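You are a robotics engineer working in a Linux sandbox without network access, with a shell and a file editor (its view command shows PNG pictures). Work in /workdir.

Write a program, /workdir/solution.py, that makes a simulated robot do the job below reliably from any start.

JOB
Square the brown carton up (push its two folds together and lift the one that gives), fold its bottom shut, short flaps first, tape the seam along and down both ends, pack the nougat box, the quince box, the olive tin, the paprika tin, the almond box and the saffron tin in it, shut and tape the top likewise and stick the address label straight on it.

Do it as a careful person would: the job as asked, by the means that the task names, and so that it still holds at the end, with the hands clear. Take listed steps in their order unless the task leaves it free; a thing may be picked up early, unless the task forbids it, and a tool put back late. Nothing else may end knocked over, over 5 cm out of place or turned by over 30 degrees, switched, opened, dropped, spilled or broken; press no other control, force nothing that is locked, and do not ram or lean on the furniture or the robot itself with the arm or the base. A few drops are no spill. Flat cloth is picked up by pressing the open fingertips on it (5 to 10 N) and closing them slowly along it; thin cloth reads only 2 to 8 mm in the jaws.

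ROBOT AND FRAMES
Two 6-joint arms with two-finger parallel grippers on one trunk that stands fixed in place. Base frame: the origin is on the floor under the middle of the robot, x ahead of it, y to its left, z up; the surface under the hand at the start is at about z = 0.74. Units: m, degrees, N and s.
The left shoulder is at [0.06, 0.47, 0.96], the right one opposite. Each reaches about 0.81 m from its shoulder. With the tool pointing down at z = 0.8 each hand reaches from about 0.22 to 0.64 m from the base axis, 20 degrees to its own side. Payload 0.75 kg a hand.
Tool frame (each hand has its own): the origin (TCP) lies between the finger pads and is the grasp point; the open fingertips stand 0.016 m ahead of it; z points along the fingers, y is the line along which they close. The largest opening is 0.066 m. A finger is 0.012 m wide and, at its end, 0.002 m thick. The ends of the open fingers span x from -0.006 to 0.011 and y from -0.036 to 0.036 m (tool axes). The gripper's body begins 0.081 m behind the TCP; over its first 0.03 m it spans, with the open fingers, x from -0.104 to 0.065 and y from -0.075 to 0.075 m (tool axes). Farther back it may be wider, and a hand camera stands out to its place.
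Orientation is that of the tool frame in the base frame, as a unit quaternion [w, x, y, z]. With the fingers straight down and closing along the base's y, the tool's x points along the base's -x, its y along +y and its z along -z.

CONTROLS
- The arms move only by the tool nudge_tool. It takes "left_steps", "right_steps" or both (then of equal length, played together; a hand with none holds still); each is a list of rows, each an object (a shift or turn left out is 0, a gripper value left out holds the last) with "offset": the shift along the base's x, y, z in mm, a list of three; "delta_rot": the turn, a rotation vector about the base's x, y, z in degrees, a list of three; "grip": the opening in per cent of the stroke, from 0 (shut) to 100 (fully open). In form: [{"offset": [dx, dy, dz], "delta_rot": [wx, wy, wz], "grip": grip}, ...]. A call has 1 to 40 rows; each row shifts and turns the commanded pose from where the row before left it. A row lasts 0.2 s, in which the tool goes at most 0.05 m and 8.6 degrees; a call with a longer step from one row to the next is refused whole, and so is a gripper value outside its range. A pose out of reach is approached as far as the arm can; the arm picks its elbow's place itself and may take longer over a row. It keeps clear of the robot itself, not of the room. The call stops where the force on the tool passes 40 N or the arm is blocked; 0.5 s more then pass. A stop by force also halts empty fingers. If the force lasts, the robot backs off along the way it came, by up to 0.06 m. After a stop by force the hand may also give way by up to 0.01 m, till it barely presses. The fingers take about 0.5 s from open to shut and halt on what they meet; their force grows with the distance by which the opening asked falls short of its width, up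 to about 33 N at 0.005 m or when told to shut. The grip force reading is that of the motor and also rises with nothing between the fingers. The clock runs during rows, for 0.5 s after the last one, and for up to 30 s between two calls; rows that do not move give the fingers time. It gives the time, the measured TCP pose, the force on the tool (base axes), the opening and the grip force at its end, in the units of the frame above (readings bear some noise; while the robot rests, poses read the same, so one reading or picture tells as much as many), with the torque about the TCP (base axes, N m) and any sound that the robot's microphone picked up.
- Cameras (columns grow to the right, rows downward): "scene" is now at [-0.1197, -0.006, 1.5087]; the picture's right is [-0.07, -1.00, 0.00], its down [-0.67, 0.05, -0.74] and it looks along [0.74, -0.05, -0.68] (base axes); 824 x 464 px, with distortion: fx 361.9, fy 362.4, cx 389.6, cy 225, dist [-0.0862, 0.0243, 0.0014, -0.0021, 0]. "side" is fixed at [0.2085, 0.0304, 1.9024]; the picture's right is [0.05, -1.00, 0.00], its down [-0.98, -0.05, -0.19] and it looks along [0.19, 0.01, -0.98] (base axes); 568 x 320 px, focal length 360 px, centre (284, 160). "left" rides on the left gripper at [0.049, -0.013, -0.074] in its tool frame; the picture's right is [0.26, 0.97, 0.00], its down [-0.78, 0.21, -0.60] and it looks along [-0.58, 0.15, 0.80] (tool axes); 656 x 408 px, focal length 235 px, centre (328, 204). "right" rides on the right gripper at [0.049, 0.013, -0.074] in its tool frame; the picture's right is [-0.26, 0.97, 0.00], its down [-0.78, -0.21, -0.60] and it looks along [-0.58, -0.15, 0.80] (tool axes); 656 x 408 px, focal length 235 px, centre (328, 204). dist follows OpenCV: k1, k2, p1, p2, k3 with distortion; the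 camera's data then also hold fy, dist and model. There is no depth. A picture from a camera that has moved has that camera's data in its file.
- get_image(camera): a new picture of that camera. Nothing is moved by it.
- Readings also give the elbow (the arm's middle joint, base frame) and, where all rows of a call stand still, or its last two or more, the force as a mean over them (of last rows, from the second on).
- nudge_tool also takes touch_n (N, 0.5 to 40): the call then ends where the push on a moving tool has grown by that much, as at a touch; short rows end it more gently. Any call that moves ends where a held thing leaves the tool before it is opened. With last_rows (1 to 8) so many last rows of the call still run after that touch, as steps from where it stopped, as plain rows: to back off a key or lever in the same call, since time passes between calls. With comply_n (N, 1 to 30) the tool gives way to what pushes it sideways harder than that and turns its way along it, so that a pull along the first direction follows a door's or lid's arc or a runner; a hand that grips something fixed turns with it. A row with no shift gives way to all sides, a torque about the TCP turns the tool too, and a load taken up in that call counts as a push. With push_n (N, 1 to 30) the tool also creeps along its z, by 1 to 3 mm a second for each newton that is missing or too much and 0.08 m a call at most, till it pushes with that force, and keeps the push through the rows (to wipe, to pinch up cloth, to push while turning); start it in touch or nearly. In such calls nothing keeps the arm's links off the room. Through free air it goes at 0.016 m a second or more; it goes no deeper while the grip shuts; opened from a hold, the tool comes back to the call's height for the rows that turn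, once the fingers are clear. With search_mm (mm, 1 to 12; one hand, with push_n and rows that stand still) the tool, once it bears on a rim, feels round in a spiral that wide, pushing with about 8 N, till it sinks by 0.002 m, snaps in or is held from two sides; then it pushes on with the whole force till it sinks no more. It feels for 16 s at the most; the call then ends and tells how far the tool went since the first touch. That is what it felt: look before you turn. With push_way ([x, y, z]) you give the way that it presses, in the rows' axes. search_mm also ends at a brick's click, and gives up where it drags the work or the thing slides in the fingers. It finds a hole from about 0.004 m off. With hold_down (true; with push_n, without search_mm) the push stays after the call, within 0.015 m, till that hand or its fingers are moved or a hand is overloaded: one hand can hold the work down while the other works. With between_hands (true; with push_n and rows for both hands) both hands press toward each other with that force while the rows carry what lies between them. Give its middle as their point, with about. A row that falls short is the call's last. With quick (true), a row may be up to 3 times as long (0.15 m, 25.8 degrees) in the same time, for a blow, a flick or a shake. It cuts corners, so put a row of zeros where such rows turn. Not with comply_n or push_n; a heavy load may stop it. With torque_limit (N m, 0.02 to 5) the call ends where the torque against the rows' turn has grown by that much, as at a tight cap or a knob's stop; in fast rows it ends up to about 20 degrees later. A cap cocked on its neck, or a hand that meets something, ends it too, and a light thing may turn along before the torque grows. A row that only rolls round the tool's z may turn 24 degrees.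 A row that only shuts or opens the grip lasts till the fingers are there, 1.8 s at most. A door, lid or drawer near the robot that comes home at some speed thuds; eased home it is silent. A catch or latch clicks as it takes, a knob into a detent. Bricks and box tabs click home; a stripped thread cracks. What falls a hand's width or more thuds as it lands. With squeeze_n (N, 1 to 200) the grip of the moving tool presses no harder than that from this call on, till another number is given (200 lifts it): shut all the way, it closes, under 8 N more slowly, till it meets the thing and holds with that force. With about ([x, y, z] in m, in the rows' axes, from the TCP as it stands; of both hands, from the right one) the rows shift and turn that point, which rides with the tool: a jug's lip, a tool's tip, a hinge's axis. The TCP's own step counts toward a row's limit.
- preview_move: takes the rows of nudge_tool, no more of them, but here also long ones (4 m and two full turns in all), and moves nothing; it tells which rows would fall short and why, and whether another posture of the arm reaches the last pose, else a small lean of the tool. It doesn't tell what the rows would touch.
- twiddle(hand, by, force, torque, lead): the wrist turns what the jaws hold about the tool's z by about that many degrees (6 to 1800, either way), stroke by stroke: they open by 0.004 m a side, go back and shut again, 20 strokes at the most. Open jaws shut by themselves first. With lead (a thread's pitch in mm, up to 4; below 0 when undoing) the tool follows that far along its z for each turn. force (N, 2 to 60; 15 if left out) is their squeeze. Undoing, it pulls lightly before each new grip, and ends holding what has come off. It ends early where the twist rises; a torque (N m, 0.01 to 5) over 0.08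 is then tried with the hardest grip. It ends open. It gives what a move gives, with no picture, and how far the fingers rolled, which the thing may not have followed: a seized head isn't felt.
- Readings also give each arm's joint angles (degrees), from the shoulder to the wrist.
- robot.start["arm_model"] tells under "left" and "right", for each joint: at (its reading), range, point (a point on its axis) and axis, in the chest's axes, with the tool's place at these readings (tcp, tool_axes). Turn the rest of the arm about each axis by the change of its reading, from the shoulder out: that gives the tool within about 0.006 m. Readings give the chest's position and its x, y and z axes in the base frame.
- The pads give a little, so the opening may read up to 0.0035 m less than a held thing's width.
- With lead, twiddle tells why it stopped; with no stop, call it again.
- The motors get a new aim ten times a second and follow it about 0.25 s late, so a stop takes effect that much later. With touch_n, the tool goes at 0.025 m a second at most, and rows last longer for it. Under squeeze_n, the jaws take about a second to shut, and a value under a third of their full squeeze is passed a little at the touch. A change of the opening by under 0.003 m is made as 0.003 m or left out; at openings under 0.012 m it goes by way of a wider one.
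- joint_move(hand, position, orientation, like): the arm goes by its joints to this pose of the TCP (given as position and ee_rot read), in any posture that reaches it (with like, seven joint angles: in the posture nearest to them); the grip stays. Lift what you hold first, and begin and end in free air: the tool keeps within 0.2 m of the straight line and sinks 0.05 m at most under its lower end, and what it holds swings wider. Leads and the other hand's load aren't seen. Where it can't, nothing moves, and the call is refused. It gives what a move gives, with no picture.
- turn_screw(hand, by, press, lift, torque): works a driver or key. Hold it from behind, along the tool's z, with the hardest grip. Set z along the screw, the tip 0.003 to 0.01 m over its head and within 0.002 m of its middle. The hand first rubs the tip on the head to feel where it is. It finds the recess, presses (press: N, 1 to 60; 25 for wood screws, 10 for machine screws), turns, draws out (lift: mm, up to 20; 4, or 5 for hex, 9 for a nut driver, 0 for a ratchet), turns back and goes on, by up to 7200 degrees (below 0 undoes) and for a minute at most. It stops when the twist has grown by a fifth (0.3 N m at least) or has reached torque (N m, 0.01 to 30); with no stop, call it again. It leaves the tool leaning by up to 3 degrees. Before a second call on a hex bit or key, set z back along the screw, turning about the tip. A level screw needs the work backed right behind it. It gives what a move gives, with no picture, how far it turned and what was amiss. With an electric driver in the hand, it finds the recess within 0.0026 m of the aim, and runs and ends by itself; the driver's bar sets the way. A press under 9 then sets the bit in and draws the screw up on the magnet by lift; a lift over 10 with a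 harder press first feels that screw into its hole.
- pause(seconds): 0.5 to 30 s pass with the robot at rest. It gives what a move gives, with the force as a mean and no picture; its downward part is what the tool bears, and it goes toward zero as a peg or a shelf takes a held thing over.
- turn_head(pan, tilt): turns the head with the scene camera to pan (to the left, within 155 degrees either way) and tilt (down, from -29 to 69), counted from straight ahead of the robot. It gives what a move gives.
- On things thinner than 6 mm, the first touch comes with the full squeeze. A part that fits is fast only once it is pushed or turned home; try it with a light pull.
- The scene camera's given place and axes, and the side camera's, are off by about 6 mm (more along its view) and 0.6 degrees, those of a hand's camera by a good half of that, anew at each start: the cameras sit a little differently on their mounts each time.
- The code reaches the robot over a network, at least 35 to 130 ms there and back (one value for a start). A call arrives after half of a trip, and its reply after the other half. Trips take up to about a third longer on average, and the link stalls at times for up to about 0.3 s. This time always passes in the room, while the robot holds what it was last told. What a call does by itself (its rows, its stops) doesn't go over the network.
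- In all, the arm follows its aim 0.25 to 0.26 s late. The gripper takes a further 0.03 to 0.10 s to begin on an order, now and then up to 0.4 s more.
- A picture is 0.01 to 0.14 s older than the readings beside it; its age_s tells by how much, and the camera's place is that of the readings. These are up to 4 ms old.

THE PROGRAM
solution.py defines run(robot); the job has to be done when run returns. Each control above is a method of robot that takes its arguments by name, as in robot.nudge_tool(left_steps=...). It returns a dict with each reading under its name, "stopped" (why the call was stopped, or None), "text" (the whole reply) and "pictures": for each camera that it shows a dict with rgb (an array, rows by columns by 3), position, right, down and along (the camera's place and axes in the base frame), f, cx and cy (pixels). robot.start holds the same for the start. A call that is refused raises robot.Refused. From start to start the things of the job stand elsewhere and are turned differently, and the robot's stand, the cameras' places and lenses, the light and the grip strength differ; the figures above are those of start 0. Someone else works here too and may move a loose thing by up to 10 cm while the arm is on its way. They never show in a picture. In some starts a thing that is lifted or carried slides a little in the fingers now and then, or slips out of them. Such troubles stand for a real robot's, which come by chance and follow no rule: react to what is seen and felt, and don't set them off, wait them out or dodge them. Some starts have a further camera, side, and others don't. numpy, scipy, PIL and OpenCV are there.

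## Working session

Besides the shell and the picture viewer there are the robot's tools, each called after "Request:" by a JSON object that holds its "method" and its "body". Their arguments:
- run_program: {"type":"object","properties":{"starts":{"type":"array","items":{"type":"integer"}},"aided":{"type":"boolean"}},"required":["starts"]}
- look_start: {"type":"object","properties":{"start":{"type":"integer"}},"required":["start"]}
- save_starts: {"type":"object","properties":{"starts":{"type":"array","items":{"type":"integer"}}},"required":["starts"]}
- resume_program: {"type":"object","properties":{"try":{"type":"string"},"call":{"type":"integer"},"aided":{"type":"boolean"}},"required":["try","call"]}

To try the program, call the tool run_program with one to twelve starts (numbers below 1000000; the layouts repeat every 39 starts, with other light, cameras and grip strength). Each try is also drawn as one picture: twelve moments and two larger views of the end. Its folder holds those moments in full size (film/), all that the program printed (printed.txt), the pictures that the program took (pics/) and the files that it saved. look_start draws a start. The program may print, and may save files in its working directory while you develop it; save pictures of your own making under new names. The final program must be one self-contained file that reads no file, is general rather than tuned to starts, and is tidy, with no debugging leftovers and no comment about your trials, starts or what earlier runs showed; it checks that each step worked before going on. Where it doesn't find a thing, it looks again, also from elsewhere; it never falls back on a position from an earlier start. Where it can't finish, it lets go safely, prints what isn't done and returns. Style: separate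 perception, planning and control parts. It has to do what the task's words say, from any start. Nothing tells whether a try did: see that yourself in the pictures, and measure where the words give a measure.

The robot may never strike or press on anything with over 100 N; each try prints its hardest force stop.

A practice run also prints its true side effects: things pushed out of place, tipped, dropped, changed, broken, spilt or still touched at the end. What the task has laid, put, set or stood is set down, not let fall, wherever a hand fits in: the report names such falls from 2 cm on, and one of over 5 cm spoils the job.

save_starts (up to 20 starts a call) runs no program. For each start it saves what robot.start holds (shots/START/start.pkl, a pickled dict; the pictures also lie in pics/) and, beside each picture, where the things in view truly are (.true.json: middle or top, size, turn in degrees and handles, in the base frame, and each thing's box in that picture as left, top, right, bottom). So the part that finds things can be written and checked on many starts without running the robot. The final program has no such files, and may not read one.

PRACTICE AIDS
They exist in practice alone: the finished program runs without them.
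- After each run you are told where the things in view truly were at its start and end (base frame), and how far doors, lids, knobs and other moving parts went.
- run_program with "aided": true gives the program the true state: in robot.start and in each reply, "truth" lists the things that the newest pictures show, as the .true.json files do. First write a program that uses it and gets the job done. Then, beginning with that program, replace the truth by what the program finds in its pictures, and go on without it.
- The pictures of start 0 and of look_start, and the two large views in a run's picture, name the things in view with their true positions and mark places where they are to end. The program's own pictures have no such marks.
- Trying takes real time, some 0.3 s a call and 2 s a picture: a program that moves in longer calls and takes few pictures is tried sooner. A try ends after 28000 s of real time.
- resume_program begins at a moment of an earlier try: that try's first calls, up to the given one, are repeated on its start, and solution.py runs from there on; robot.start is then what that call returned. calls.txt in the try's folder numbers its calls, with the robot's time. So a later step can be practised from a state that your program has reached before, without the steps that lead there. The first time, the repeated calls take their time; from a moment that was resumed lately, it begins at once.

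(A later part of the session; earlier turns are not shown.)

Request:
{"method": "run_program", "body": {"starts": [429,430,431,432,433,434,435,436,437,438,461,462], "aided": false}}

```text
start 429: the program ran to its end; ended at 1359 s after 634 calls; force stops 0; side effects: none; picture: runs/128_start429/film.png
truly, at the start (base frame, m): brown carton middle [0.407, 0.092, 0.742], turned -74.0 degrees; nougat box middle [0.468, 0.385, 0.762], turned 109.0 degrees; brown carton inside top [0.366, 0.081, 0.813], turned -74.0 degrees; quince box middle [0.56, 0.361, 0.767], turned 109.0 degrees; olive tin middle [0.527, 0.46, 0.765], turned 109.0 degrees; paprika tin middle [0.639, 0.378, 0.77], turned 109.0 degrees; almond box middle [0.602, 0.486, 0.768], turned 109.0 degrees; saffron tin middle [0.681, 0.452, 0.762], turned 109.0 degrees; address label middle [0.487, -0.44, 0.815], turned -65.0 degrees; brown carton back bottom flap middle [0.365, -0.065, 0.751], turned to 0.0 degrees (shut 90.0, open 0.0); brown carton back wall middle [0.446, -0.042, 0.751], turned to 178.0 degrees (shut 90.0, open 0.0); brown carton front bottom flap middle [0.326, 0.069, 0.742], turned to 0.0 degrees (shut 90.0, open 0.0); brown carton left bottom flap middle [0.32, 0.104, 0.748], turned to 0.0 degrees (shut 90.0, open 0.0); brown carton left wall middle [0.397, 0.126, 0.748], turned to 2.0 degrees (shut 90.0, open 0.0); brown carton back top flap middle [0.526, -0.018, 0.751], turned to 0.0 degrees (shut 90.0, open 0.0); brown carton front top flap middle [0.487, 0.116, 0.742], turned to 0.0 degrees (shut 90.0, open 0.0)
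truly, at the end (base frame, m): brown carton middle [0.338, 0.018, 0.79], turned 28.0 degrees; nougat box middle [0.425, -0.023, 0.759], turned -62.0 degrees; quince box middle [0.388, -0.074, 0.76], turned 119.0 degrees; olive tin middle [0.312, -0.055, 0.762], turned -64.0 degrees; paprika tin middle [0.352, -0.012, 0.763], turned 118.0 degrees; almond box middle [0.387, -0.073, 0.795], turned 119.0 degrees; saffron tin middle [0.352, -0.009, 0.795], turned 121.0 degrees; address label middle [0.389, -0.078, 0.84], turned -62.0 degrees; label feeder middle [0.521, -0.424, 0.777], turned -65.0 degrees; goods board middle [0.562, 0.417, 0.745], turned 109.0 degrees; green tape gun middle [0.445, -0.245, 0.769], turned 5.0 degrees
truly, parts that move: brown carton back bottom flap turns from 90 (shut) to 0 (open) degrees: 0 at the start, -10.1 to 90.7 on the way, 90 at the end; brown carton back wall turns from 90 (shut) to 0 (open) degrees: 178 at the start, 45 to 178 on the way, 90.3 at the end; brown carton front bottom flap turns from 90 (shut) to 0 (open) degrees: 0 at the start, -1.7 to 90.7 on the way, 90 at the end; brown carton left bottom flap turns from 90 (shut) to 0 (open) degrees: 0 at the start, 0 to 138.2 on the way, 89.7 at the end; brown carton left wall turns from 90 (shut) to 0 (open) degrees: 2 at the start, 2 to 135 on the way, 89.7 at the end; brown carton back top flap turns from 90 (shut) to 0 (open) degrees: 0 at the start, -125.2 to 90.7 on the way, 90.6 at the end; brown carton front top flap turns from 90 (shut) to 0 (open) degrees: 0 at the start, -122.5 to 90.7 on the way, 90.6 at the end; brown carton left top flap turns from 90 (shut) to 0 (open) degrees: 0 at the start, -0.3 to 139.3 on the way, 93.9 at the end

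start 430: the program ran to its end; ended at 1113 s after 536 calls; force stops 0; side effects: none; picture: runs/128_start430/film.png
truly, at the start (base frame, m): brown carton middle [0.471, 0.047, 0.742], turned -118.0 degrees; nougat box middle [0.57, 0.378, 0.762], turned -73.0 degrees; brown carton inside top [0.434, 0.067, 0.813], turned -118.0 degrees; quince box middle [0.478, 0.404, 0.767], turned -73.0 degrees; olive tin middle [0.509, 0.305, 0.765], turned -73.0 degrees; paprika tin middle [0.399, 0.39, 0.77], turned -73.0 degrees; almond box middle [0.432, 0.281, 0.768], turned -73.0 degrees; saffron tin middle [0.354, 0.317, 0.762], turned -73.0 degrees; address label middle [0.423, -0.495, 0.815], turned -110.0 degrees; brown carton back bottom flap middle [0.332, -0.037, 0.751], turned to 0.0 degrees (shut 90.0, open 0.0); goods board middle [0.474, 0.349, 0.745], turned -73.0 degrees; brown carton back wall middle [0.406, -0.076, 0.751], turned to 178.0 degrees (shut 90.0, open 0.0); brown carton front bottom flap middle [0.397, 0.086, 0.742], turned to 0.0 degrees (shut 90.0, open 0.0); brown carton left bottom flap middle [0.417, 0.116, 0.748], turned to 0.0 degrees (shut 90.0, open 0.0); brown carton left wall middle [0.488, 0.078, 0.748], turned to 2.0 degrees (shut 90.0, open 0.0); brown carton back top flap middle [0.48, -0.116, 0.751], turned to 0.0 degrees (shut 90.0, open 0.0)
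truly, at the end (base frame, m): brown carton middle [0.332, 0.018, 0.79], turned 28.0 degrees; nougat box middle [0.425, -0.018, 0.759], turned -60.0 degrees; brown carton inside top [0.366, -0.046, 0.748], turned 28.0 degrees; quince box middle [0.382, -0.071, 0.76], turned -62.0 degrees; olive tin middle [0.308, -0.052, 0.762], turned -61.0 degrees; paprika tin middle [0.346, -0.009, 0.763], turned 119.0 degrees; almond box middle [0.383, -0.069, 0.795], turned -61.0 degrees; saffron tin middle [0.344, -0.004, 0.795], turned 119.0 degrees; address label middle [0.385, -0.075, 0.84], turned -62.0 degrees; label feeder middle [0.458, -0.508, 0.777], turned -110.0 degrees; goods board middle [0.474, 0.349, 0.745], turned -73.0 degrees; green tape gun middle [0.459, -0.297, 0.769], turned 1.0 degrees
truly, parts that move: brown carton back bottom flap turns from 90 (shut) to 0 (open) degrees: 0 at the start, -10.1 to 90.6 on the way, 90 at the end; brown carton back wall turns from 90 (shut) to 0 (open) degrees: 178 at the start, 45 to 178 on the way, 90.3 at the end; brown carton front bottom flap turns from 90 (shut) to 0 (open) degrees: 0 at the start, -1.9 to 90.6 on the way, 90 at the end; brown carton left bottom flap turns from 90 (shut) to 0 (open) degrees: 0 at the start, 0 to 138.6 on the way, 89.7 at the end; brown carton left wall turns from 90 (shut) to 0 (open) degrees: 2 at the start, 2 to 135 on the way, 89.7 at the end; brown carton back top flap turns from 90 (shut) to 0 (open) degrees: 0 at the start, -125.1 to 90.7 on the way, 90.6 at the end; brown carton left top flap turns from 90 (shut) to 0 (open) degrees: 0 at the start, 0 to 139.2 on the way, 93.5 at the end; brown carton front top flap turns from 90 (shut) to 0 (open) degrees: 0 at the start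, -125 to 90.7 on the way, 90.6 at the end

start 431: the program ran to its end; ended at 1477 s after 690 calls; force stops 1, the hardest at 47 N; side effects: none; picture: runs/128_start431/film.png
truly, at the start (base frame, m): brown carton middle [0.413, 0.015, 0.742], turned -89.0 degrees; nougat box middle [0.337, 0.191, 0.762], turned 178.0 degrees; brown carton inside top [0.371, 0.014, 0.814], turned -89.0 degrees; quince box middle [0.392, 0.269, 0.767], turned 178.0 degrees; olive tin middle [0.289, 0.273, 0.765], turned 178.0 degrees; paprika tin middle [0.406, 0.348, 0.77], turned 178.0 degrees; almond box middle [0.292, 0.353, 0.768], turned 178.0 degrees; saffron tin middle [0.351, 0.415, 0.762], turned 178.0 degrees; address label middle [0.346, -0.504, 0.815], turned -83.0 degrees; goods board middle [0.341, 0.291, 0.745], turned 178.0 degrees; brown carton back bottom flap middle [0.332, -0.127, 0.751], turned to 0.0 degrees (shut 90.0, open 0.0); brown carton back wall middle [0.416, -0.125, 0.751], turned to 178.0 degrees (shut 90.0, open 0.0); brown carton front bottom flap middle [0.329, 0.013, 0.742], turned to -0.0 degrees (shut 90.0, open 0.0); brown carton left bottom flap middle [0.332, 0.049, 0.748], turned to 0.0 degrees (shut 90.0, open 0.0); brown carton left wall middle [0.412, 0.05, 0.748], turned to 2.0 degrees (shut 90.0, open 0.0); brown carton back top flap middle [0.5, -0.123, 0.751], turned to 0.0 degrees (shut 90.0, open 0.0)
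truly, at the end (base frame, m): brown carton middle [0.34, 0.016, 0.79], turned 29.0 degrees; nougat box middle [0.424, -0.019, 0.759], turned -62.0 degrees; brown carton inside top [0.375, -0.046, 0.748], turned 29.0 degrees; quince box middle [0.388, -0.074, 0.76], turned 118.0 degrees; olive tin middle [0.315, -0.056, 0.762], turned -63.0 degrees; paprika tin middle [0.356, -0.016, 0.763], turned 119.0 degrees; almond box middle [0.388, -0.074, 0.795], turned -61.0 degrees; saffron tin middle [0.353, -0.01, 0.795], turned -63.0 degrees; address label middle [0.388, -0.073, 0.84], turned -61.0 degrees; label feeder middle [0.384, -0.499, 0.777], turned -83.0 degrees; green tape gun middle [0.369, -0.289, 0.769], turned -14.0 degrees; goods board middle [0.341, 0.291, 0.745], turned 178.0 degrees; brown carton left top flap middle [0.313, -0.081, 0.831], turned to 94.4 degrees (shut 90.0, open 0.0)
truly, parts that move: brown carton back bottom flap turns from 90 (shut) to 0 (open) degrees: 0 at the start, -10.2 to 90.6 on the way, 90 at the end; brown carton back wall turns from 90 (shut) to 0 (open) degrees: 178 at the start, 45 to 178 on the way, 90.4 at the end; brown carton front bottom flap turns from 90 (shut) to 0 (open) degrees: -0 at the start, -2.8 to 90.6 on the way, 90 at the end; brown carton left bottom flap turns from 90 (shut) to 0 (open) degrees: 0 at the start, 0 to 145 on the way, 89.7 at the end; brown carton left wall turns from 90 (shut) to 0 (open) degrees: 2 at the start, 2 to 135 on the way, 89.6 at the end; brown carton back top flap turns from 90 (shut) to 0 (open) degrees: 0 at the start, -126.5 to 90.8 on the way, 90.7 at the end; brown carton front top flap turns from 90 (shut) to 0 (open) degrees: -0 at the start, -125 to 90.8 on the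 way, 90.6 at the end; brown carton left top flap turns from 90 (shut) to 0 (open) degrees: 0 at the start, 0 to 139 on the way, 94.4 at the end

start 432: the program ran to its end; ended at 1152 s after 549 calls; force stops 0; side effects: none; picture: runs/128_start432/film.png
truly, at the start (base frame, m): brown carton middle [0.348, -0.019, 0.742], turned -119.0 degrees; nougat box middle [0.568, 0.364, 0.762], turned -76.0 degrees; brown carton inside top [0.311, 0.001, 0.813], turned -119.0 degrees; quince box middle [0.478, 0.396, 0.767], turned -76.0 degrees; olive tin middle [0.503, 0.295, 0.765], turned -76.0 degrees; paprika tin middle [0.398, 0.386, 0.77], turned -76.0 degrees; almond box middle [0.426, 0.276, 0.768], turned -76.0 degrees; saffron tin middle [0.35, 0.316, 0.762], turned -76.0 degrees; address label middle [0.33, -0.521, 0.815], turned -75.0 degrees; brown carton left wall middle [0.364, 0.012, 0.748], turned to 2.0 degrees (shut 90.0, open 0.0); brown carton left bottom flap middle [0.294, 0.05, 0.748], turned to 0.0 degrees (shut 90.0, open 0.0); brown carton left top flap middle [0.435, -0.026, 0.748], turned to 0.0 degrees (shut 90.0, open 0.0); brown carton front bottom flap middle [0.274, 0.021, 0.742], turned to 0.0 degrees (shut 90.0, open 0.0); brown carton front top flap middle [0.421, -0.059, 0.742], turned to 0.0 degrees (shut 90.0, open 0.0); goods board middle [0.471, 0.34, 0.745], turned -76.0 degrees; brown carton back wall middle [0.281, -0.142, 0.751], turned to 178.0 degrees (shut 90.0, open 0.0)
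truly, at the end (base frame, m): brown carton middle [0.324, 0.018, 0.79], turned 30.0 degrees; nougat box middle [0.412, -0.021, 0.759], turned -60.0 degrees; brown carton inside top [0.36, -0.045, 0.748], turned 30.0 degrees; quince box middle [0.374, -0.069, 0.76], turned 117.0 degrees; olive tin middle [0.297, -0.058, 0.762], turned 119.0 degrees; paprika tin middle [0.338, -0.007, 0.763], turned -60.0 degrees; almond box middle [0.377, -0.069, 0.795], turned 119.0 degrees; saffron tin middle [0.339, -0.008, 0.795], turned 119.0 degrees; address label middle [0.379, -0.076, 0.84], turned -61.0 degrees; label feeder middle [0.366, -0.511, 0.777], turned -75.0 degrees; green tape gun middle [0.377, -0.319, 0.769], turned 10.0 degrees; goods board middle [0.471, 0.34, 0.745], turned -76.0 degrees
truly, parts that move: brown carton left wall turns from 90 (shut) to 0 (open) degrees: 2 at the start, 2 to 135 on the way, 89.8 at the end; brown carton left bottom flap turns from 90 (shut) to 0 (open) degrees: 0 at the start, 0 to 141.9 on the way, 89.7 at the end; brown carton left top flap turns from 90 (shut) to 0 (open) degrees: 0 at the start, 0 to 137.1 on the way, 92.4 at the end; brown carton front bottom flap turns from 90 (shut) to 0 (open) degrees: 0 at the start, -2.5 to 90.7 on the way, 90 at the end; brown carton front top flap turns from 90 (shut) to 0 (open) degrees: 0 at the start, -124.8 to 90.6 on the way, 90.5 at the end; brown carton back wall turns from 90 (shut) to 0 (open) degrees: 178 at the start, 45 to 178 on the way, 90.2 at the end; brown carton back bottom flap turns from 90 (shut) to 0 (open) degrees: 0 at the start, -10.1 to 90.7 on the way, 90 at the end; brown carton back top flap turns from 90 (shut) to 0 (open) degrees: 0 at the start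, -125 to 90.6 on the way, 90.5 at the end

start 433: the program ran to its end; ended at 1081 s after 539 calls; force stops 0; side effects: none; picture: runs/128_start433/film.png
truly, at the start (base frame, m): brown carton middle [0.457, -0.043, 0.742], turned -86.0 degrees; nougat box middle [0.488, 0.174, 0.762], turned -157.0 degrees; brown carton inside top [0.415, -0.046, 0.813], turned -86.0 degrees; quince box middle [0.505, 0.267, 0.767], turned -157.0 degrees; olive tin middle [0.41, 0.227, 0.765], turned -157.0 degrees; paprika tin middle [0.484, 0.345, 0.77], turned -157.0 degrees; almond box middle [0.379, 0.301, 0.768], turned -157.0 degrees; saffron tin middle [0.407, 0.382, 0.762], turned -157.0 degrees; address label middle [0.416, -0.535, 0.815], turned -108.0 degrees; brown carton front bottom flap middle [0.373, -0.049, 0.742], turned to 0.0 degrees (shut 90.0, open 0.0); brown carton back bottom flap middle [0.382, -0.188, 0.751], turned to 0.0 degrees (shut 90.0, open 0.0); brown carton left bottom flap middle [0.374, -0.013, 0.748], turned to 0.0 degrees (shut 90.0, open 0.0); brown carton back wall middle [0.466, -0.183, 0.751], turned to 178.0 degrees (shut 90.0, open 0.0); brown carton left wall middle [0.454, -0.008, 0.748], turned to 2.0 degrees (shut 90.0, open 0.0); brown carton front top flap middle [0.54, -0.038, 0.742], turned to 0.0 degrees (shut 90.0, open 0.0); brown carton left top flap middle [0.534, -0.003, 0.748], turned to 0.0 degrees (shut 90.0, open 0.0)
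truly, at the end (base frame, m): brown carton middle [0.329, 0.017, 0.79], turned 29.0 degrees; nougat box middle [0.416, -0.023, 0.759], turned -63.0 degrees; brown carton inside top [0.364, -0.046, 0.748], turned 29.0 degrees; quince box middle [0.379, -0.074, 0.76], turned -61.0 degrees; olive tin middle [0.301, -0.058, 0.762], turned -62.0 degrees; paprika tin middle [0.341, -0.008, 0.763], turned -60.0 degrees; almond box middle [0.377, -0.074, 0.795], turned -62.0 degrees; saffron tin middle [0.345, -0.013, 0.795], turned 119.0 degrees; address label middle [0.382, -0.074, 0.84], turned -55.0 degrees; label feeder middle [0.452, -0.546, 0.777], turned -108.0 degrees; green tape gun middle [0.455, -0.356, 0.769], turned -9.0 degrees; goods board middle [0.45, 0.266, 0.745], turned -157.0 degrees
truly, parts that move: brown carton front bottom flap turns from 90 (shut) to 0 (open) degrees: 0 at the start, -1.7 to 90.4 on the way, 90 at the end; brown carton back bottom flap turns from 90 (shut) to 0 (open) degrees: 0 at the start, -10.2 to 90.5 on the way, 90 at the end; brown carton left bottom flap turns from 90 (shut) to 0 (open) degrees: 0 at the start, 0 to 138.8 on the way, 89.7 at the end; brown carton back wall turns from 90 (shut) to 0 (open) degrees: 178 at the start, 45 to 178 on the way, 90.5 at the end; brown carton left wall turns from 90 (shut) to 0 (open) degrees: 2 at the start, 2 to 135 on the way, 89.5 at the end; brown carton front top flap turns from 90 (shut) to 0 (open) degrees: 0 at the start, -123.4 to 90.6 on the way, 90.5 at the end; brown carton left top flap turns from 90 (shut) to 0 (open) degrees: 0 at the start, 0 to 139.2 on the way, 92 at the end; brown carton back top flap turns from 90 (shut) to 0 (open) degrees: 0 at the start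, -121.1 to 90.6 on the way, 90.5 at the end

start 434: the program ran to its end; ended at 1131 s after 557 calls; force stops 0; side effects: none; picture: runs/128_start434/film.png
truly, at the start (base frame, m): brown carton middle [0.439, 0.016, 0.742], turned -106.0 degrees; nougat box middle [0.361, 0.262, 0.762], turned 131.0 degrees; brown carton inside top [0.399, 0.028, 0.813], turned -106.0 degrees; quince box middle [0.455, 0.275, 0.767], turned 131.0 degrees; olive tin middle [0.387, 0.354, 0.765], turned 131.0 degrees; paprika tin middle [0.522, 0.321, 0.77], turned 131.0 degrees; almond box middle [0.447, 0.406, 0.768], turned 131.0 degrees; saffron tin middle [0.533, 0.406, 0.762], turned 131.0 degrees; address label middle [0.38, -0.476, 0.815], turned -87.0 degrees; brown carton back bottom flap middle [0.32, -0.095, 0.751], turned to 0.0 degrees (shut 90.0, open 0.0); brown carton back wall middle [0.401, -0.118, 0.751], turned to 178.0 degrees (shut 90.0, open 0.0); goods board middle [0.436, 0.328, 0.745], turned 131.0 degrees; brown carton front bottom flap middle [0.359, 0.039, 0.742], turned to 0.0 degrees (shut 90.0, open 0.0); brown carton left bottom flap middle [0.372, 0.072, 0.748], turned to 0.0 degrees (shut 90.0, open 0.0); brown carton left wall middle [0.449, 0.05, 0.748], turned to 2.0 degrees (shut 90.0, open 0.0); brown carton back top flap middle [0.481, -0.141, 0.751], turned to 0.0 degrees (shut 90.0, open 0.0)
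truly, at the end (base frame, m): brown carton middle [0.336, 0.018, 0.79], turned 31.0 degrees; nougat box middle [0.431, -0.019, 0.759], turned 120.0 degrees; brown carton inside top [0.373, -0.043, 0.748], turned 31.0 degrees; quince box middle [0.391, -0.063, 0.76], turned 121.0 degrees; olive tin middle [0.314, -0.056, 0.762], turned 119.0 degrees; paprika tin middle [0.355, -0.008, 0.763], turned 121.0 degrees; almond box middle [0.389, -0.061, 0.795], turned -59.0 degrees; saffron tin middle [0.352, -0.008, 0.795], turned -59.0 degrees; address label middle [0.393, -0.075, 0.84], turned -59.0 degrees; label feeder middle [0.418, -0.475, 0.777], turned -87.0 degrees; green tape gun middle [0.419, -0.305, 0.769], turned -8.0 degrees; goods board middle [0.436, 0.328, 0.745], turned 131.0 degrees
truly, parts that move: brown carton back bottom flap turns from 90 (shut) to 0 (open) degrees: 0 at the start, -10.4 to 90.7 on the way, 90 at the end; brown carton back wall turns from 90 (shut) to 0 (open) degrees: 178 at the start, 45 to 178 on the way, 90.1 at the end; brown carton front bottom flap turns from 90 (shut) to 0 (open) degrees: 0 at the start, -2.4 to 90.7 on the way, 90 at the end; brown carton left bottom flap turns from 90 (shut) to 0 (open) degrees: 0 at the start, 0 to 139.4 on the way, 89.7 at the end; brown carton left wall turns from 90 (shut) to 0 (open) degrees: 2 at the start, 2 to 135 on the way, 89.9 at the end; brown carton back top flap turns from 90 (shut) to 0 (open) degrees: 0 at the start, -126.6 to 90.7 on the way, 90.6 at the end; brown carton front top flap turns from 90 (shut) to 0 (open) degrees: 0 at the start, -124.5 to 90.7 on the way, 90.6 at the end; brown carton left top flap turns from 90 (shut) to 0 (open) degrees: 0 at the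 start, 0 to 138.7 on the way, 93.4 at the end

start 435: the program ran to its end; ended at 1147 s after 545 calls; force stops 0; side effects: none; picture: runs/128_start435/film.png
truly, at the start (base frame, m): brown carton middle [0.447, -0.02, 0.742], turned -123.0 degrees; nougat box middle [0.558, 0.317, 0.762], turned -77.0 degrees; brown carton inside top [0.411, 0.002, 0.813], turned -123.0 degrees; quince box middle [0.468, 0.35, 0.767], turned -77.0 degrees; olive tin middle [0.491, 0.249, 0.765], turned -77.0 degrees; paprika tin middle [0.388, 0.342, 0.77], turned -77.0 degrees; almond box middle [0.413, 0.231, 0.768], turned -77.0 degrees; saffron tin middle [0.338, 0.273, 0.762], turned -77.0 degrees; address label middle [0.464, -0.512, 0.815], turned -72.0 degrees; brown carton back bottom flap middle [0.3, -0.092, 0.751], turned to 0.0 degrees (shut 90.0, open 0.0); goods board middle [0.46, 0.295, 0.745], turned -77.0 degrees; brown carton back wall middle [0.37, -0.138, 0.751], turned to 178.0 degrees (shut 90.0, open 0.0); brown carton front bottom flap middle [0.376, 0.025, 0.742], turned to 0.0 degrees (shut 90.0, open 0.0); brown carton back top flap middle [0.441, -0.183, 0.751], turned to 0.0 degrees (shut 90.0, open 0.0); brown carton left bottom flap middle [0.399, 0.053, 0.748], turned to 0.0 degrees (shut 90.0, open 0.0); brown carton left wall middle [0.466, 0.009, 0.748], turned to 2.0 degrees (shut 90.0, open 0.0)
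truly, at the end (base frame, m): brown carton middle [0.33, 0.02, 0.79], turned 28.0 degrees; nougat box middle [0.417, -0.019, 0.759], turned -63.0 degrees; brown carton inside top [0.363, -0.044, 0.748], turned 28.0 degrees; quince box middle [0.379, -0.07, 0.76], turned -62.0 degrees; olive tin middle [0.301, -0.052, 0.762], turned -62.0 degrees; paprika tin middle [0.347, -0.009, 0.763], turned -63.0 degrees; almond box middle [0.38, -0.071, 0.795], turned -62.0 degrees; saffron tin middle [0.344, -0.001, 0.795], turned 118.0 degrees; address label middle [0.383, -0.075, 0.84], turned -61.0 degrees; label feeder middle [0.5, -0.5, 0.777], turned -72.0 degrees; goods board middle [0.46, 0.295, 0.745], turned -77.0 degrees; green tape gun middle [0.506, -0.335, 0.769], turned 0.0 degrees
truly, parts that move: brown carton back bottom flap turns from 90 (shut) to 0 (open) degrees: 0 at the start, -10.4 to 90.6 on the way, 90 at the end; brown carton back wall turns from 90 (shut) to 0 (open) degrees: 178 at the start, 45 to 178 on the way, 90.5 at the end; brown carton front bottom flap turns from 90 (shut) to 0 (open) degrees: 0 at the start, -1.5 to 90.6 on the way, 90 at the end; brown carton back top flap turns from 90 (shut) to 0 (open) degrees: 0 at the start, -126.2 to 90.7 on the way, 90.6 at the end; brown carton left bottom flap turns from 90 (shut) to 0 (open) degrees: 0 at the start, 0 to 139.4 on the way, 89.7 at the end; brown carton left wall turns from 90 (shut) to 0 (open) degrees: 2 at the start, 2 to 135 on the way, 89.5 at the end; brown carton front top flap turns from 90 (shut) to 0 (open) degrees: 0 at the start, -122.5 to 90.7 on the way, 90.6 at the end; brown carton left top flap turns from 90 (shut) to 0 (open) degrees: 0 at the start, 0 to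 139.1 on the way, 93.3 at the end

start 436: the program ran to its end; ended at 1352 s after 670 calls; force stops 0; side effects: none; picture: runs/128_start436/film.png
truly, at the start (base frame, m): brown carton middle [0.456, 0.044, 0.742], turned -87.0 degrees; nougat box middle [0.668, 0.298, 0.762], turned -96.0 degrees; brown carton inside top [0.414, 0.042, 0.813], turned -87.0 degrees; quince box middle [0.595, 0.359, 0.767], turned -96.0 degrees; olive tin middle [0.583, 0.255, 0.765], turned -96.0 degrees; paprika tin middle [0.516, 0.378, 0.77], turned -96.0 degrees; almond box middle [0.503, 0.264, 0.768], turned -96.0 degrees; saffron tin middle [0.446, 0.328, 0.762], turned -96.0 degrees; address label middle [0.48, -0.471, 0.815], turned -98.0 degrees; brown carton back bottom flap middle [0.38, -0.1, 0.751], turned to 0.0 degrees (shut 90.0, open 0.0); brown carton front bottom flap middle [0.372, 0.04, 0.742], turned to 0.0 degrees (shut 90.0, open 0.0); brown carton left bottom flap middle [0.374, 0.075, 0.748], turned to 0.0 degrees (shut 90.0, open 0.0); brown carton back wall middle [0.463, -0.095, 0.751], turned to 178.0 degrees (shut 90.0, open 0.0); brown carton left wall middle [0.454, 0.079, 0.748], turned to 2.0 degrees (shut 90.0, open 0.0); goods board middle [0.569, 0.309, 0.745], turned -96.0 degrees; brown carton back top flap middle [0.547, -0.091, 0.751], turned to 0.0 degrees (shut 90.0, open 0.0)
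truly, at the end (base frame, m): brown carton middle [0.33, 0.016, 0.79], turned 29.0 degrees; nougat box middle [0.417, -0.027, 0.759], turned -63.0 degrees; brown carton inside top [0.365, -0.047, 0.748], turned 29.0 degrees; quince box middle [0.377, -0.075, 0.76], turned 118.0 degrees; olive tin middle [0.303, -0.059, 0.762], turned -61.0 degrees; paprika tin middle [0.347, -0.013, 0.763], turned -61.0 degrees; almond box middle [0.38, -0.075, 0.795], turned -60.0 degrees; saffron tin middle [0.346, -0.011, 0.795], turned -60.0 degrees; address label middle [0.382, -0.079, 0.84], turned -61.0 degrees; label feeder middle [0.517, -0.476, 0.777], turned -98.0 degrees; green tape gun middle [0.471, -0.306, 0.769], turned 8.0 degrees; goods board middle [0.569, 0.309, 0.745], turned -96.0 degrees
truly, parts that move: brown carton back bottom flap turns from 90 (shut) to 0 (open) degrees: 0 at the start, -9.8 to 90.5 on the way, 90 at the end; brown carton front bottom flap turns from 90 (shut) to 0 (open) degrees: 0 at the start, -3 to 90.5 on the way, 90 at the end; brown carton left bottom flap turns from 90 (shut) to 0 (open) degrees: 0 at the start, 0 to 140.6 on the way, 89.7 at the end; brown carton back wall turns from 90 (shut) to 0 (open) degrees: 178 at the start, 45 to 178 on the way, 90.8 at the end; brown carton left wall turns from 90 (shut) to 0 (open) degrees: 2 at the start, 2 to 135 on the way, 89.2 at the end; brown carton back top flap turns from 90 (shut) to 0 (open) degrees: 0 at the start, -126.3 to 90.7 on the way, 90.5 at the end; brown carton front top flap turns from 90 (shut) to 0 (open) degrees: 0 at the start, -127 to 90.6 on the way, 90.5 at the end; brown carton left top flap turns from 90 (shut) to 0 (open) degrees: 0 at the start, -1.1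 to 139.3 on the way, 92.3 at the end

start 437: the program ran to its end; ended at 1218 s after 597 calls; force stops 0; side effects: none; picture: runs/128_start437/film.png
truly, at the start (base frame, m): brown carton middle [0.377, 0.039, 0.742], turned -9.0 degrees; nougat box middle [0.295, 0.324, 0.762], turned 95.0 degrees; brown carton inside top [0.371, -0.003, 0.813], turned -9.0 degrees; quince box middle [0.379, 0.28, 0.767], turned 95.0 degrees; olive tin middle [0.369, 0.383, 0.765], turned 95.0 degrees; paprika tin middle [0.46, 0.277, 0.77], turned 95.0 degrees; almond box middle [0.449, 0.391, 0.768], turned 95.0 degrees; saffron tin middle [0.518, 0.34, 0.762], turned 95.0 degrees; address label middle [0.476, -0.562, 0.815], turned -81.0 degrees; brown carton left bottom flap middle [0.33, -0.035, 0.748], turned to 0.0 degrees (shut 90.0, open 0.0); brown carton left wall middle [0.343, 0.044, 0.748], turned to 2.0 degrees (shut 90.0, open 0.0); brown carton front bottom flap middle [0.364, -0.044, 0.742], turned to 0.0 degrees (shut 90.0, open 0.0); brown carton left top flap middle [0.355, 0.123, 0.748], turned to 0.0 degrees (shut 90.0, open 0.0); goods board middle [0.394, 0.333, 0.745], turned 95.0 degrees; brown carton front top flap middle [0.39, 0.122, 0.742], turned to 0.0 degrees (shut 90.0, open 0.0); brown carton back bottom flap middle [0.503, -0.066, 0.751], turned to 0.0 degrees (shut 90.0, open 0.0)
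truly, at the end (base frame, m): brown carton middle [0.334, 0.023, 0.79], turned 30.0 degrees; nougat box middle [0.423, -0.013, 0.759], turned -60.0 degrees; brown carton inside top [0.37, -0.039, 0.748], turned 30.0 degrees; quince box middle [0.388, -0.067, 0.76], turned -60.0 degrees; olive tin middle [0.309, -0.049, 0.762], turned 117.0 degrees; paprika tin middle [0.354, -0.004, 0.763], turned 119.0 degrees; almond box middle [0.391, -0.066, 0.795], turned 121.0 degrees; saffron tin middle [0.353, -0.001, 0.795], turned 120.0 degrees; address label middle [0.393, -0.07, 0.84], turned -60.0 degrees; goods board middle [0.394, 0.333, 0.745], turned 95.0 degrees; label feeder middle [0.513, -0.556, 0.777], turned -81.0 degrees; green tape gun middle [0.524, -0.385, 0.769], turned 3.0 degrees
truly, parts that move: brown carton left bottom flap turns from 90 (shut) to 0 (open) degrees: 0 at the start, 0 to 139.1 on the way, 89.7 at the end; brown carton left wall turns from 90 (shut) to 0 (open) degrees: 2 at the start, 2 to 135 on the way, 89.6 at the end; brown carton front bottom flap turns from 90 (shut) to 0 (open) degrees: 0 at the start, -2 to 90.6 on the way, 90 at the end; brown carton left top flap turns from 90 (shut) to 0 (open) degrees: 0 at the start, 0 to 139.4 on the way, 92.6 at the end; brown carton front top flap turns from 90 (shut) to 0 (open) degrees: 0 at the start, -123.3 to 90.6 on the way, 90.5 at the end; brown carton back bottom flap turns from 90 (shut) to 0 (open) degrees: 0 at the start, -9.3 to 90.5 on the way, 90 at the end; brown carton back top flap turns from 90 (shut) to 0 (open) degrees: 0 at the start, -125.3 to 90.6 on the way, 90.5 at the end; brown carton back wall turns from 90 (shut) to 0 (open) degrees: 178 at the start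, 45 to 178 on the way, 90.4 at the end

start 438: the program ran to its end; ended at 1049 s after 530 calls; force stops 0; side effects: none; picture: runs/128_start438/film.png
truly, at the start (base frame, m): brown carton middle [0.437, 0.085, 0.742], turned -92.0 degrees; nougat box middle [0.601, 0.29, 0.762], turned -180.0 degrees; brown carton inside top [0.395, 0.087, 0.813], turned -92.0 degrees; quince box middle [0.652, 0.37, 0.767], turned -180.0 degrees; olive tin middle [0.548, 0.369, 0.765], turned -180.0 degrees; paprika tin middle [0.662, 0.45, 0.77], turned -180.0 degrees; almond box middle [0.548, 0.449, 0.768], turned -180.0 degrees; saffron tin middle [0.604, 0.514, 0.762], turned -180.0 degrees; address label middle [0.417, -0.437, 0.815], turned -74.0 degrees; brown carton back bottom flap middle [0.348, -0.052, 0.751], turned to 0.0 degrees (shut 90.0, open 0.0); brown carton back wall middle [0.432, -0.055, 0.751], turned to 178.0 degrees (shut 90.0, open 0.0); brown carton front bottom flap middle [0.353, 0.088, 0.742], turned to 0.0 degrees (shut 90.0, open 0.0); brown carton back top flap middle [0.515, -0.058, 0.751], turned to 0.0 degrees (shut 90.0, open 0.0); brown carton left bottom flap middle [0.358, 0.123, 0.748], turned to 0.0 degrees (shut 90.0, open 0.0); brown carton left wall middle [0.438, 0.12, 0.748], turned to 2.0 degrees (shut 90.0, open 0.0); brown carton front top flap middle [0.521, 0.082, 0.742], turned to 0.0 degrees (shut 90.0, open 0.0)
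truly, at the end (base frame, m): brown carton middle [0.336, 0.023, 0.79], turned 30.0 degrees; nougat box middle [0.426, -0.018, 0.759], turned 119.0 degrees; brown carton inside top [0.372, -0.04, 0.748], turned 30.0 degrees; quince box middle [0.386, -0.07, 0.76], turned 120.0 degrees; olive tin middle [0.312, -0.053, 0.762], turned 122.0 degrees; paprika tin middle [0.352, -0.012, 0.763], turned 118.0 degrees; almond box middle [0.386, -0.068, 0.795], turned 120.0 degrees; saffron tin middle [0.351, -0.007, 0.795], turned 120.0 degrees; address label middle [0.389, -0.074, 0.84], turned -65.0 degrees; label feeder middle [0.454, -0.426, 0.777], turned -74.0 degrees; green tape gun middle [0.506, -0.259, 0.769], turned -2.0 degrees; goods board middle [0.6, 0.39, 0.745], turned -180.0 degrees
truly, parts that move: brown carton back bottom flap turns from 90 (shut) to 0 (open) degrees: 0 at the start, -9.8 to 90.8 on the way, 90 at the end; brown carton back wall turns from 90 (shut) to 0 (open) degrees: 178 at the start, 45 to 178 on the way, 90.3 at the end; brown carton front bottom flap turns from 90 (shut) to 0 (open) degrees: 0 at the start, -2.1 to 90.9 on the way, 90.1 at the end; brown carton back top flap turns from 90 (shut) to 0 (open) degrees: 0 at the start, -120.6 to 90.7 on the way, 90.6 at the end; brown carton left bottom flap turns from 90 (shut) to 0 (open) degrees: 0 at the start, 0 to 144.4 on the way, 89.7 at the end; brown carton left wall turns from 90 (shut) to 0 (open) degrees: 2 at the start, 2 to 135 on the way, 89.7 at the end; brown carton front top flap turns from 90 (shut) to 0 (open) degrees: 0 at the start, -124.2 to 90.7 on the way, 90.6 at the end; brown carton left top flap turns from 90 (shut) to 0 (open) degrees: 0 at the start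, -0.2 to 139.1 on the way, 93.6 at the end

start 461: the program ran to its end; ended at 1095 s after 550 calls; force stops 0; side effects: none; picture: runs/128_start461/film.png
truly, at the start (base frame, m): brown carton middle [0.479, 0.063, 0.742], turned -112.0 degrees; nougat box middle [0.426, 0.433, 0.762], turned 61.0 degrees; brown carton inside top [0.44, 0.078, 0.813], turned -112.0 degrees; quince box middle [0.471, 0.349, 0.767], turned 61.0 degrees; olive tin middle [0.521, 0.44, 0.765], turned 61.0 degrees; paprika tin middle [0.536, 0.302, 0.77], turned 61.0 degrees; almond box middle [0.591, 0.402, 0.768], turned 61.0 degrees; saffron tin middle [0.62, 0.321, 0.762], turned 61.0 degrees; address label middle [0.469, -0.522, 0.815], turned -60.0 degrees; brown carton back bottom flap middle [0.349, -0.036, 0.751], turned to 0.0 degrees (shut 90.0, open 0.0); goods board middle [0.514, 0.385, 0.745], turned 61.0 degrees; brown carton back wall middle [0.427, -0.067, 0.751], turned to 178.0 degrees (shut 90.0, open 0.0); brown carton front bottom flap middle [0.401, 0.094, 0.742], turned to 0.0 degrees (shut 90.0, open 0.0); brown carton left bottom flap middle [0.418, 0.125, 0.748], turned to 0.0 degrees (shut 90.0, open 0.0); brown carton left wall middle [0.492, 0.095, 0.748], turned to 2.0 degrees (shut 90.0, open 0.0); brown carton back top flap middle [0.505, -0.098, 0.751], turned to 0.0 degrees (shut 90.0, open 0.0)
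truly, at the end (base frame, m): brown carton middle [0.337, 0.017, 0.79], turned 28.0 degrees; nougat box middle [0.423, -0.022, 0.759], turned 118.0 degrees; quince box middle [0.385, -0.072, 0.76], turned 119.0 degrees; olive tin middle [0.308, -0.055, 0.762], turned 113.0 degrees; paprika tin middle [0.355, -0.012, 0.763], turned 115.0 degrees; almond box middle [0.387, -0.073, 0.795], turned 119.0 degrees; saffron tin middle [0.351, -0.013, 0.795], turned -60.0 degrees; address label middle [0.388, -0.075, 0.84], turned -62.0 degrees; label feeder middle [0.502, -0.503, 0.777], turned -60.0 degrees; green tape gun middle [0.449, -0.331, 0.769], turned -8.0 degrees; goods board middle [0.514, 0.385, 0.745], turned 61.0 degrees
truly, parts that move: brown carton back bottom flap turns from 90 (shut) to 0 (open) degrees: 0 at the start, -9.4 to 90.5 on the way, 90 at the end; brown carton back wall turns from 90 (shut) to 0 (open) degrees: 178 at the start, 45 to 178 on the way, 89.8 at the end; brown carton front bottom flap turns from 90 (shut) to 0 (open) degrees: 0 at the start, -1.3 to 90.5 on the way, 90 at the end; brown carton left bottom flap turns from 90 (shut) to 0 (open) degrees: 0 at the start, 0 to 146 on the way, 89.7 at the end; brown carton left wall turns from 90 (shut) to 0 (open) degrees: 2 at the start, 2 to 135 on the way, 90.2 at the end; brown carton back top flap turns from 90 (shut) to 0 (open) degrees: 0 at the start, -124.5 to 90.7 on the way, 90.6 at the end; brown carton left top flap turns from 90 (shut) to 0 (open) degrees: 0 at the start, 0 to 139.1 on the way, 92.9 at the end; brown carton front top flap turns from 90 (shut) to 0 (open) degrees: 0 at the start, -125 to 90.7 on the way, 90.5 at the end

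start 462: the program ran to its end; ended at 1207 s after 597 calls; force stops 0; side effects: none; picture: runs/128_start462/film.png
truly, at the start (base frame, m): brown carton middle [0.389, 0.03, 0.742], turned -66.0 degrees; nougat box middle [0.495, 0.336, 0.762], turned -74.0 degrees; brown carton inside top [0.351, 0.012, 0.813], turned -66.0 degrees; quince box middle [0.404, 0.365, 0.767], turned -74.0 degrees; olive tin middle [0.432, 0.265, 0.765], turned -74.0 degrees; paprika tin middle [0.324, 0.353, 0.77], turned -74.0 degrees; almond box middle [0.355, 0.243, 0.768], turned -74.0 degrees; saffron tin middle [0.278, 0.281, 0.762], turned -74.0 degrees; address label middle [0.43, -0.508, 0.815], turned -92.0 degrees; brown carton front bottom flap middle [0.313, -0.005, 0.742], turned to 0.0 degrees (shut 90.0, open 0.0); brown carton back bottom flap middle [0.369, -0.132, 0.751], turned to 0.0 degrees (shut 90.0, open 0.0); brown carton left bottom flap middle [0.302, 0.029, 0.748], turned to 0.0 degrees (shut 90.0, open 0.0); goods board middle [0.399, 0.309, 0.745], turned -74.0 degrees; brown carton back wall middle [0.446, -0.098, 0.751], turned to 178.0 degrees (shut 90.0, open 0.0); brown carton left wall middle [0.375, 0.062, 0.748], turned to 2.0 degrees (shut 90.0, open 0.0); brown carton front top flap middle [0.466, 0.064, 0.742], turned to 0.0 degrees (shut 90.0, open 0.0)
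truly, at the end (base frame, m): brown carton middle [0.327, 0.015, 0.79], turned 29.0 degrees; nougat box middle [0.416, -0.027, 0.759], turned -62.0 degrees; quince box middle [0.377, -0.076, 0.76], turned 118.0 degrees; olive tin middle [0.3, -0.054, 0.762], turned 119.0 degrees; paprika tin middle [0.346, -0.016, 0.763], turned -61.0 degrees; almond box middle [0.376, -0.073, 0.795], turned 117.0 degrees; saffron tin middle [0.341, -0.009, 0.795], turned 117.0 degrees; address label middle [0.382, -0.083, 0.84], turned -66.0 degrees; label feeder middle [0.468, -0.509, 0.777], turned -92.0 degrees; green tape gun middle [0.408, -0.321, 0.769], turned 7.0 degrees; goods board middle [0.399, 0.309, 0.745], turned -74.0 degrees
truly, parts that move: brown carton front bottom flap turns from 90 (shut) to 0 (open) degrees: 0 at the start, -2.2 to 90.7 on the way, 90 at the end; brown carton back bottom flap turns from 90 (shut) to 0 (open) degrees: 0 at the start, -9.7 to 90.6 on the way, 90 at the end; brown carton left bottom flap turns from 90 (shut) to 0 (open) degrees: 0 at the start, 0 to 139.4 on the way, 89.7 at the end; brown carton back wall turns from 90 (shut) to 0 (open) degrees: 178 at the start, 45 to 178 on the way, 90.6 at the end; brown carton left wall turns from 90 (shut) to 0 (open) degrees: 2 at the start, 2 to 135 on the way, 89.4 at the end; brown carton front top flap turns from 90 (shut) to 0 (open) degrees: 0 at the start, -124.5 to 90.7 on the way, 90.5 at the end; brown carton back top flap turns from 90 (shut) to 0 (open) degrees: 0 at the start, -120.7 to 90.6 on the way, 90.5 at the end; brown carton left top flap turns from 90 (shut) to 0 (open) degrees: 0 at the start, 0 to 139.5 on the way, 92.5 at the end
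```

```bash
cd /workdir; for d in runs/128_*; do echo $d $(cat $d/printed.txt | head -3) $(ls $d/pics | grep -c png); done; sed -n '/^def peeling/,/^def clear_of_gun/p' src/e_plan.py; grep -n "LABEL" src/*.py
```

```text
runs/128_start429 129
runs/128_start430 116
runs/128_start431 133
runs/128_start432 121
runs/128_start433 115
runs/128_start434 119
runs/128_start435 117
runs/128_start436 135
runs/128_start437 125
runs/128_start438 111
runs/128_start461 115
runs/128_start462 125
def peeling(label):
    """Ways to pinch the label and peel it off; it is pinched at stop 2. Steeper fingers would squeeze it out."""
    way, strokes = label.pose.R[:, 0], []
    for skew, pitch, side in itertools.product((0, 14, -14, 60, 75, -75), (35, 25), (1, -1)):
        coming = rot_z(skew) @ way
        tool = at_tips(label.pose @ label_pinch(skew), frame(leaning(coming, 90 - pitch), y=side * Z))
        strokes.append([stop(tool + offset) for offset in (Z * 0.04 - coming * 0.022, Z * 0.001 - coming * 0.022, 0 * Z,
                                                           way * 0.023 + Z * 0.057, way * 0.023 + Z * 0.1)])
    return strokes


LABEL_ASIDE = -0.034


def laying(carton, side, skew=0):
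    """Ways to lay the label along the seam, its hanging end first; the fingers draw out after stop 5."""
    skew *= 0.95 if abs(skew) > 35 else 0.4  # held at its end, it swings most of the way into line with the fingers
    pinch, way, strokes = label_pinch(skew), heading(carton.yaw + skew), []
    held = carton.top + carton.w * LABEL_ASIDE + rot_z(carton.yaw) @ pinch + Z * 0.003
    lever = np.abs(heading(skew)) @ (LABEL / 2 + np.abs(pinch))
    for pitch in (25, 34, 43):
        poses = [at_tips(held + (way * (1 - cosd(a)) + Z * sind(a)) * lever, frame(leaning(way, 90 - pitch), y=side * Z))
                 for a in np.linspace(pitch + 5, 0, 4)]
        strokes.append([stop(p) for p in (poses[0] + Z * 0.07, poses[0] + Z * 0.015, *poses,
                                          poses[-1] - way * 0.04 + Z * 0.004, poses[-1] - way * 0.06 + Z * 0.06)])
    return strokes


def dabbing(carton, along):
    """The left fingertips press the label on, so far from its middle."""
    pose = on_lid(carton, -along, LABEL_ASIDE, 0, 35)
    return [stop(pose + Z * 0.04), stop(pose + Z * 0.008), stop(pose), stop(pose, -Z * 5), stop(pose + Z * 0.02)]


# ======================================================================================
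# Planning: where to work
# ======================================================================================

def rehearse(room, hand, strokes, opening=0.03, flips=(False,), but=(), load=None):
    """The margin of the best of these strokes, the carton and the other arm aside."""
    def gap_at(postures):
        balls = [arm_balls(hand, q, opening, load)[:-12] for q in postures]
        return room.gaps(np.concatenate(balls), ("carton", *but)).min()

    best = -99.0
    for stroke, flipped in itertools.product(strokes, flips):
        best = max(best, rate(hand, stroke, gap_at, flipped)[0])
        if best > 15:
            break
    return best


def carton_room(room, carton):
    """How many millimetres the carton keeps from the other things."""
    corners = np.array([part.corners() for part in carton.parts()])
    points = np.concatenate([corners, (corners + corners[:, ::-1][:, [3, 2, 1, 0, 7, 6, 5, 4]]) / 2]).reshape(-1, 3)
    return 1000 * room.gaps(np.c_[points, np.zeros(len(points))], ("carton", "table")).min()


def best_place(places, cost, margins, enough=12):
    """The place of least cost, where each of its margins that is not enough costs too."""
    best = (np.inf, None)
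    for place in sorted(places, key=cost):
        total = cost(place)
        for margin in margins(place) if total < best[0] else ():
            total += max(enough - margin, 0) ** 2 / 12
            if total >= best[0]:
                break
        best = min(best, (total, place), key=lambda item: item[0])
    return best[1]


def sliding(room, carton, goal):
    """Which hands are to slide the standing carton, one by a flap or both by its corners, and how far at one go."""
    options = []
    for stage in (goal, carton.moved((*goal.numbers[:2], carton.yaw)), part_way(carton, goal, 0.5)):
        if carton.gap(stage) > 0.01:
            options.append(max(((min(rehearse(room, h, shifting(carton, stage)), 10), (h,), stage) for h in HANDS), key=lambda o: o[0]))
            options.append((min(rehearse(room, h, clasping(carton, stage, h), 0.048, (False, True), ("table",)) for h in HANDS), HANDS, stage))
        for margin, hands, stage in options:
            if margin > -12:
                return hands, stage
    return max(options, key=lambda o: o[0])[1:]


def squaring_margins(room, c):
    free = carton_room(room, c)
    yield free - 15 * (free < 0)
    pop, squeeze = popping(c), squeezing(c, [(a, 0, 0) for a in (45, 90, 135)])
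    for hand in HANDS:
        free = rehearse(room, hand, [pop[hand][1:5] + squeeze[hand]], 0.066, but=("table",))
        yield free - 10 * (free < 1)
    yield 4 + rehearse(room, "right", [stroke[:3] for stroke in standing_up(c.opened(), c.opened())])


def squaring_place(room, carton):
    """Where the flat carton is to lie so that both folds can be pushed."""
    def cost(c):
        shift = norm(c.middle - carton.middle) + abs(c.yaw - carton.yaw) / 400
        return (2 * (shift > 0) + 20 * shift + 0.25 * max(abs(c.yaw + 90) - 12, 0)
                + 100 * max(abs(c.middle[1]) - 0.05, 0) + 100 * max(abs(c.middle[0] - 0.4) - 0.025, 0))

    def margins(c):
        yield from squaring_margins(room, c)
        if c is not carton:
            start = carton_room(room, carton)
            yield 12 + 2 * (min(carton_room(room, part_way(carton, c, part)) for part in (0.2, 0.4, 0.7)) - min(start, 4))

    grid = itertools.product(np.arange(0.36, 0.49, 0.02), np.arange(-0.14, 0.17, 0.01), range(-130, -49, 10))
    return best_place([carton] + [carton.moved(numbers) for numbers in grid], cost, margins)


def folding_place(room, carton):
    """Where the carton is to stand for its short bottom flaps to be folded."""
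    def cost(c):
        return (60 * abs(c.middle[1]) + 100 * abs(c.middle[0] - 0.39) + 0.2 * abs(c.yaw + 90) + 10 * norm(c.middle - carton.middle)
                - 7 * (c is carton))

    def margins(c):
        yield carton_room(room, c) - 15
        if carton.stance == LYING:
            yield rehearse(room, "right", [stroke[2::3] for stroke in standing_up(carton, c)])
        for hand in HANDS:
            yield rehearse(room, hand, [overfolding(c, hand)[::4]])
        for hand, corner in zip(HANDS, (93, 87)):
            yield rehearse(room, hand, [stroke[:3] for stroke in truing(c.opened(corner), hand, 6)], 0.046, (False, True), ("table",)) + 4

    grid = itertools.product((0.37, 0.39, 0.41), np.arange(-0.1, 0.15, 0.02), (-105, -90))
    places = [Carton(*numbers, carton.corner, ON_FLAPS, carton.flaps) for numbers in grid]
    return best_place(places + [carton] * (carton.stance == ON_FLAPS), cost, margins)


def gun_grip(room, gun):
    """The working grip or, if the gun lies too near something for that, one that does for moving it."""
    def margin(grip):
        return rehearse(room, "right", [fetching_gun(gun, grip)], 0.036, (False, True), ("gun", "table")) + 6 * (grip is GUN_GRIP)

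    if gun_gap(gun, room.gun_home) < 0.4 or margin(GUN_GRIP) > 0:
        return GUN_GRIP
    return max([GUN_GRIP, *MOVING_GRIPS], key=margin)


def fetching_room(gun, carton):
    """How many millimetres the hand that takes the gun keeps from the shut carton."""
    hand, parts = hand_balls(0.036), carton.with_flaps(dict.fromkeys(range(4), 90)).parts()
    return 1000 * min((part.distance(pose @ hand[:, :3]) - hand[:, 3]).min()
                      for pose, _ in fetching_gun(gun, GUN_GRIP) for part in parts)


def gun_gap(gun, other):
    """How far two places of the gun are apart, as a share of what still counts as the same place."""
    return max(norm(gun @ GUN_CENTRE - other @ GUN_CENTRE) / 0.05, gun.gap(other)[1] / 30)


def gun_place(room, gun, flat):
    """Where the gun is to lie between uses: elsewhere, if it is too near the flat carton's fold or the taping station."""
    label = room.things["feeder"][0]

    def margins(g):
        then = Room(room.things | {"gun": whole_gun(g)})
        yield fetching_room(g, Carton(0.358, -0.05, 32, 90, ON_FLAPS))
        yield rehearse(room, "right", [fetching_gun(g, GUN_GRIP)], 0.036, (False, True), ("gun", "table")) + (14 if g is gun else 4)
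        if g is not gun:
            yield 1000 * room.gaps(np.c_[g @ GUN_BALLS[:, :3], GUN_BALLS[:, 3]], ("gun", "table")).min() - 5
            yield rehearse(then, "right", peeling(label), 0.03, (False, True), ("feeder", "table"))
        yield min(squaring_margins(then, squaring_place(then, flat))) + 10

    here = vec(*(gun @ GUN_CENTRE)[:2], yaw_of(gun))
    shifts = itertools.product((0, 0.03, 0.08, 0.12, 0.16), np.arange(0, -0.1, -0.015), (0, 15, 30, 45))
    return best_place([gun] + [lying_gun(here + shift) for shift in shifts], lambda g: 0 if g is gun else 5 + gun_gap(g, gun), margins)


def clear_of_gun(room, carton):
src/c_things.py:376:LABEL = vec(0.09, 0.06, 0)
src/c_things.py:377:LABEL_HEIGHT = TABLE + 0.0755
src/c_things.py:383:    label = Pose(vec(x[0], x[1], LABEL_HEIGHT + sum(x[3:])), rot_z(x[2]))
src/c_things.py:384:    return [Box(label, LABEL / 2), Box(label @ Pose(vec(0.0425, 0, -0.0385), np.eye(3)), FEEDER / 2)]
src/c_things.py:395:        place, score = match(view, slate(view), feeder_parts, vec(*place[:2], LABEL_HEIGHT), span, range(-84, 85, 6), unlike=1)
src/c_things.py:405:    guess = vec(*label.pose.p[:2], yaw_of(label.pose), label.pose.p[2] - LABEL_HEIGHT)
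src/e_plan.py:564:LABEL_ASIDE = -0.034
src/e_plan.py:571:    held = carton.top + carton.w * LABEL_ASIDE + rot_z(carton.yaw) @ pinch + Z * 0.003
src/e_plan.py:572:    lever = np.abs(heading(skew)) @ (LABEL / 2 + np.abs(pinch))
src/e_plan.py:583:    pose = on_lid(carton, -along, LABEL_ASIDE, 0, 35)
src/g_job.py:872:        if not is_white(self.look(), self.carton.top + self.carton.w * LABEL_ASIDE + self.carton.u * 0.01):
```

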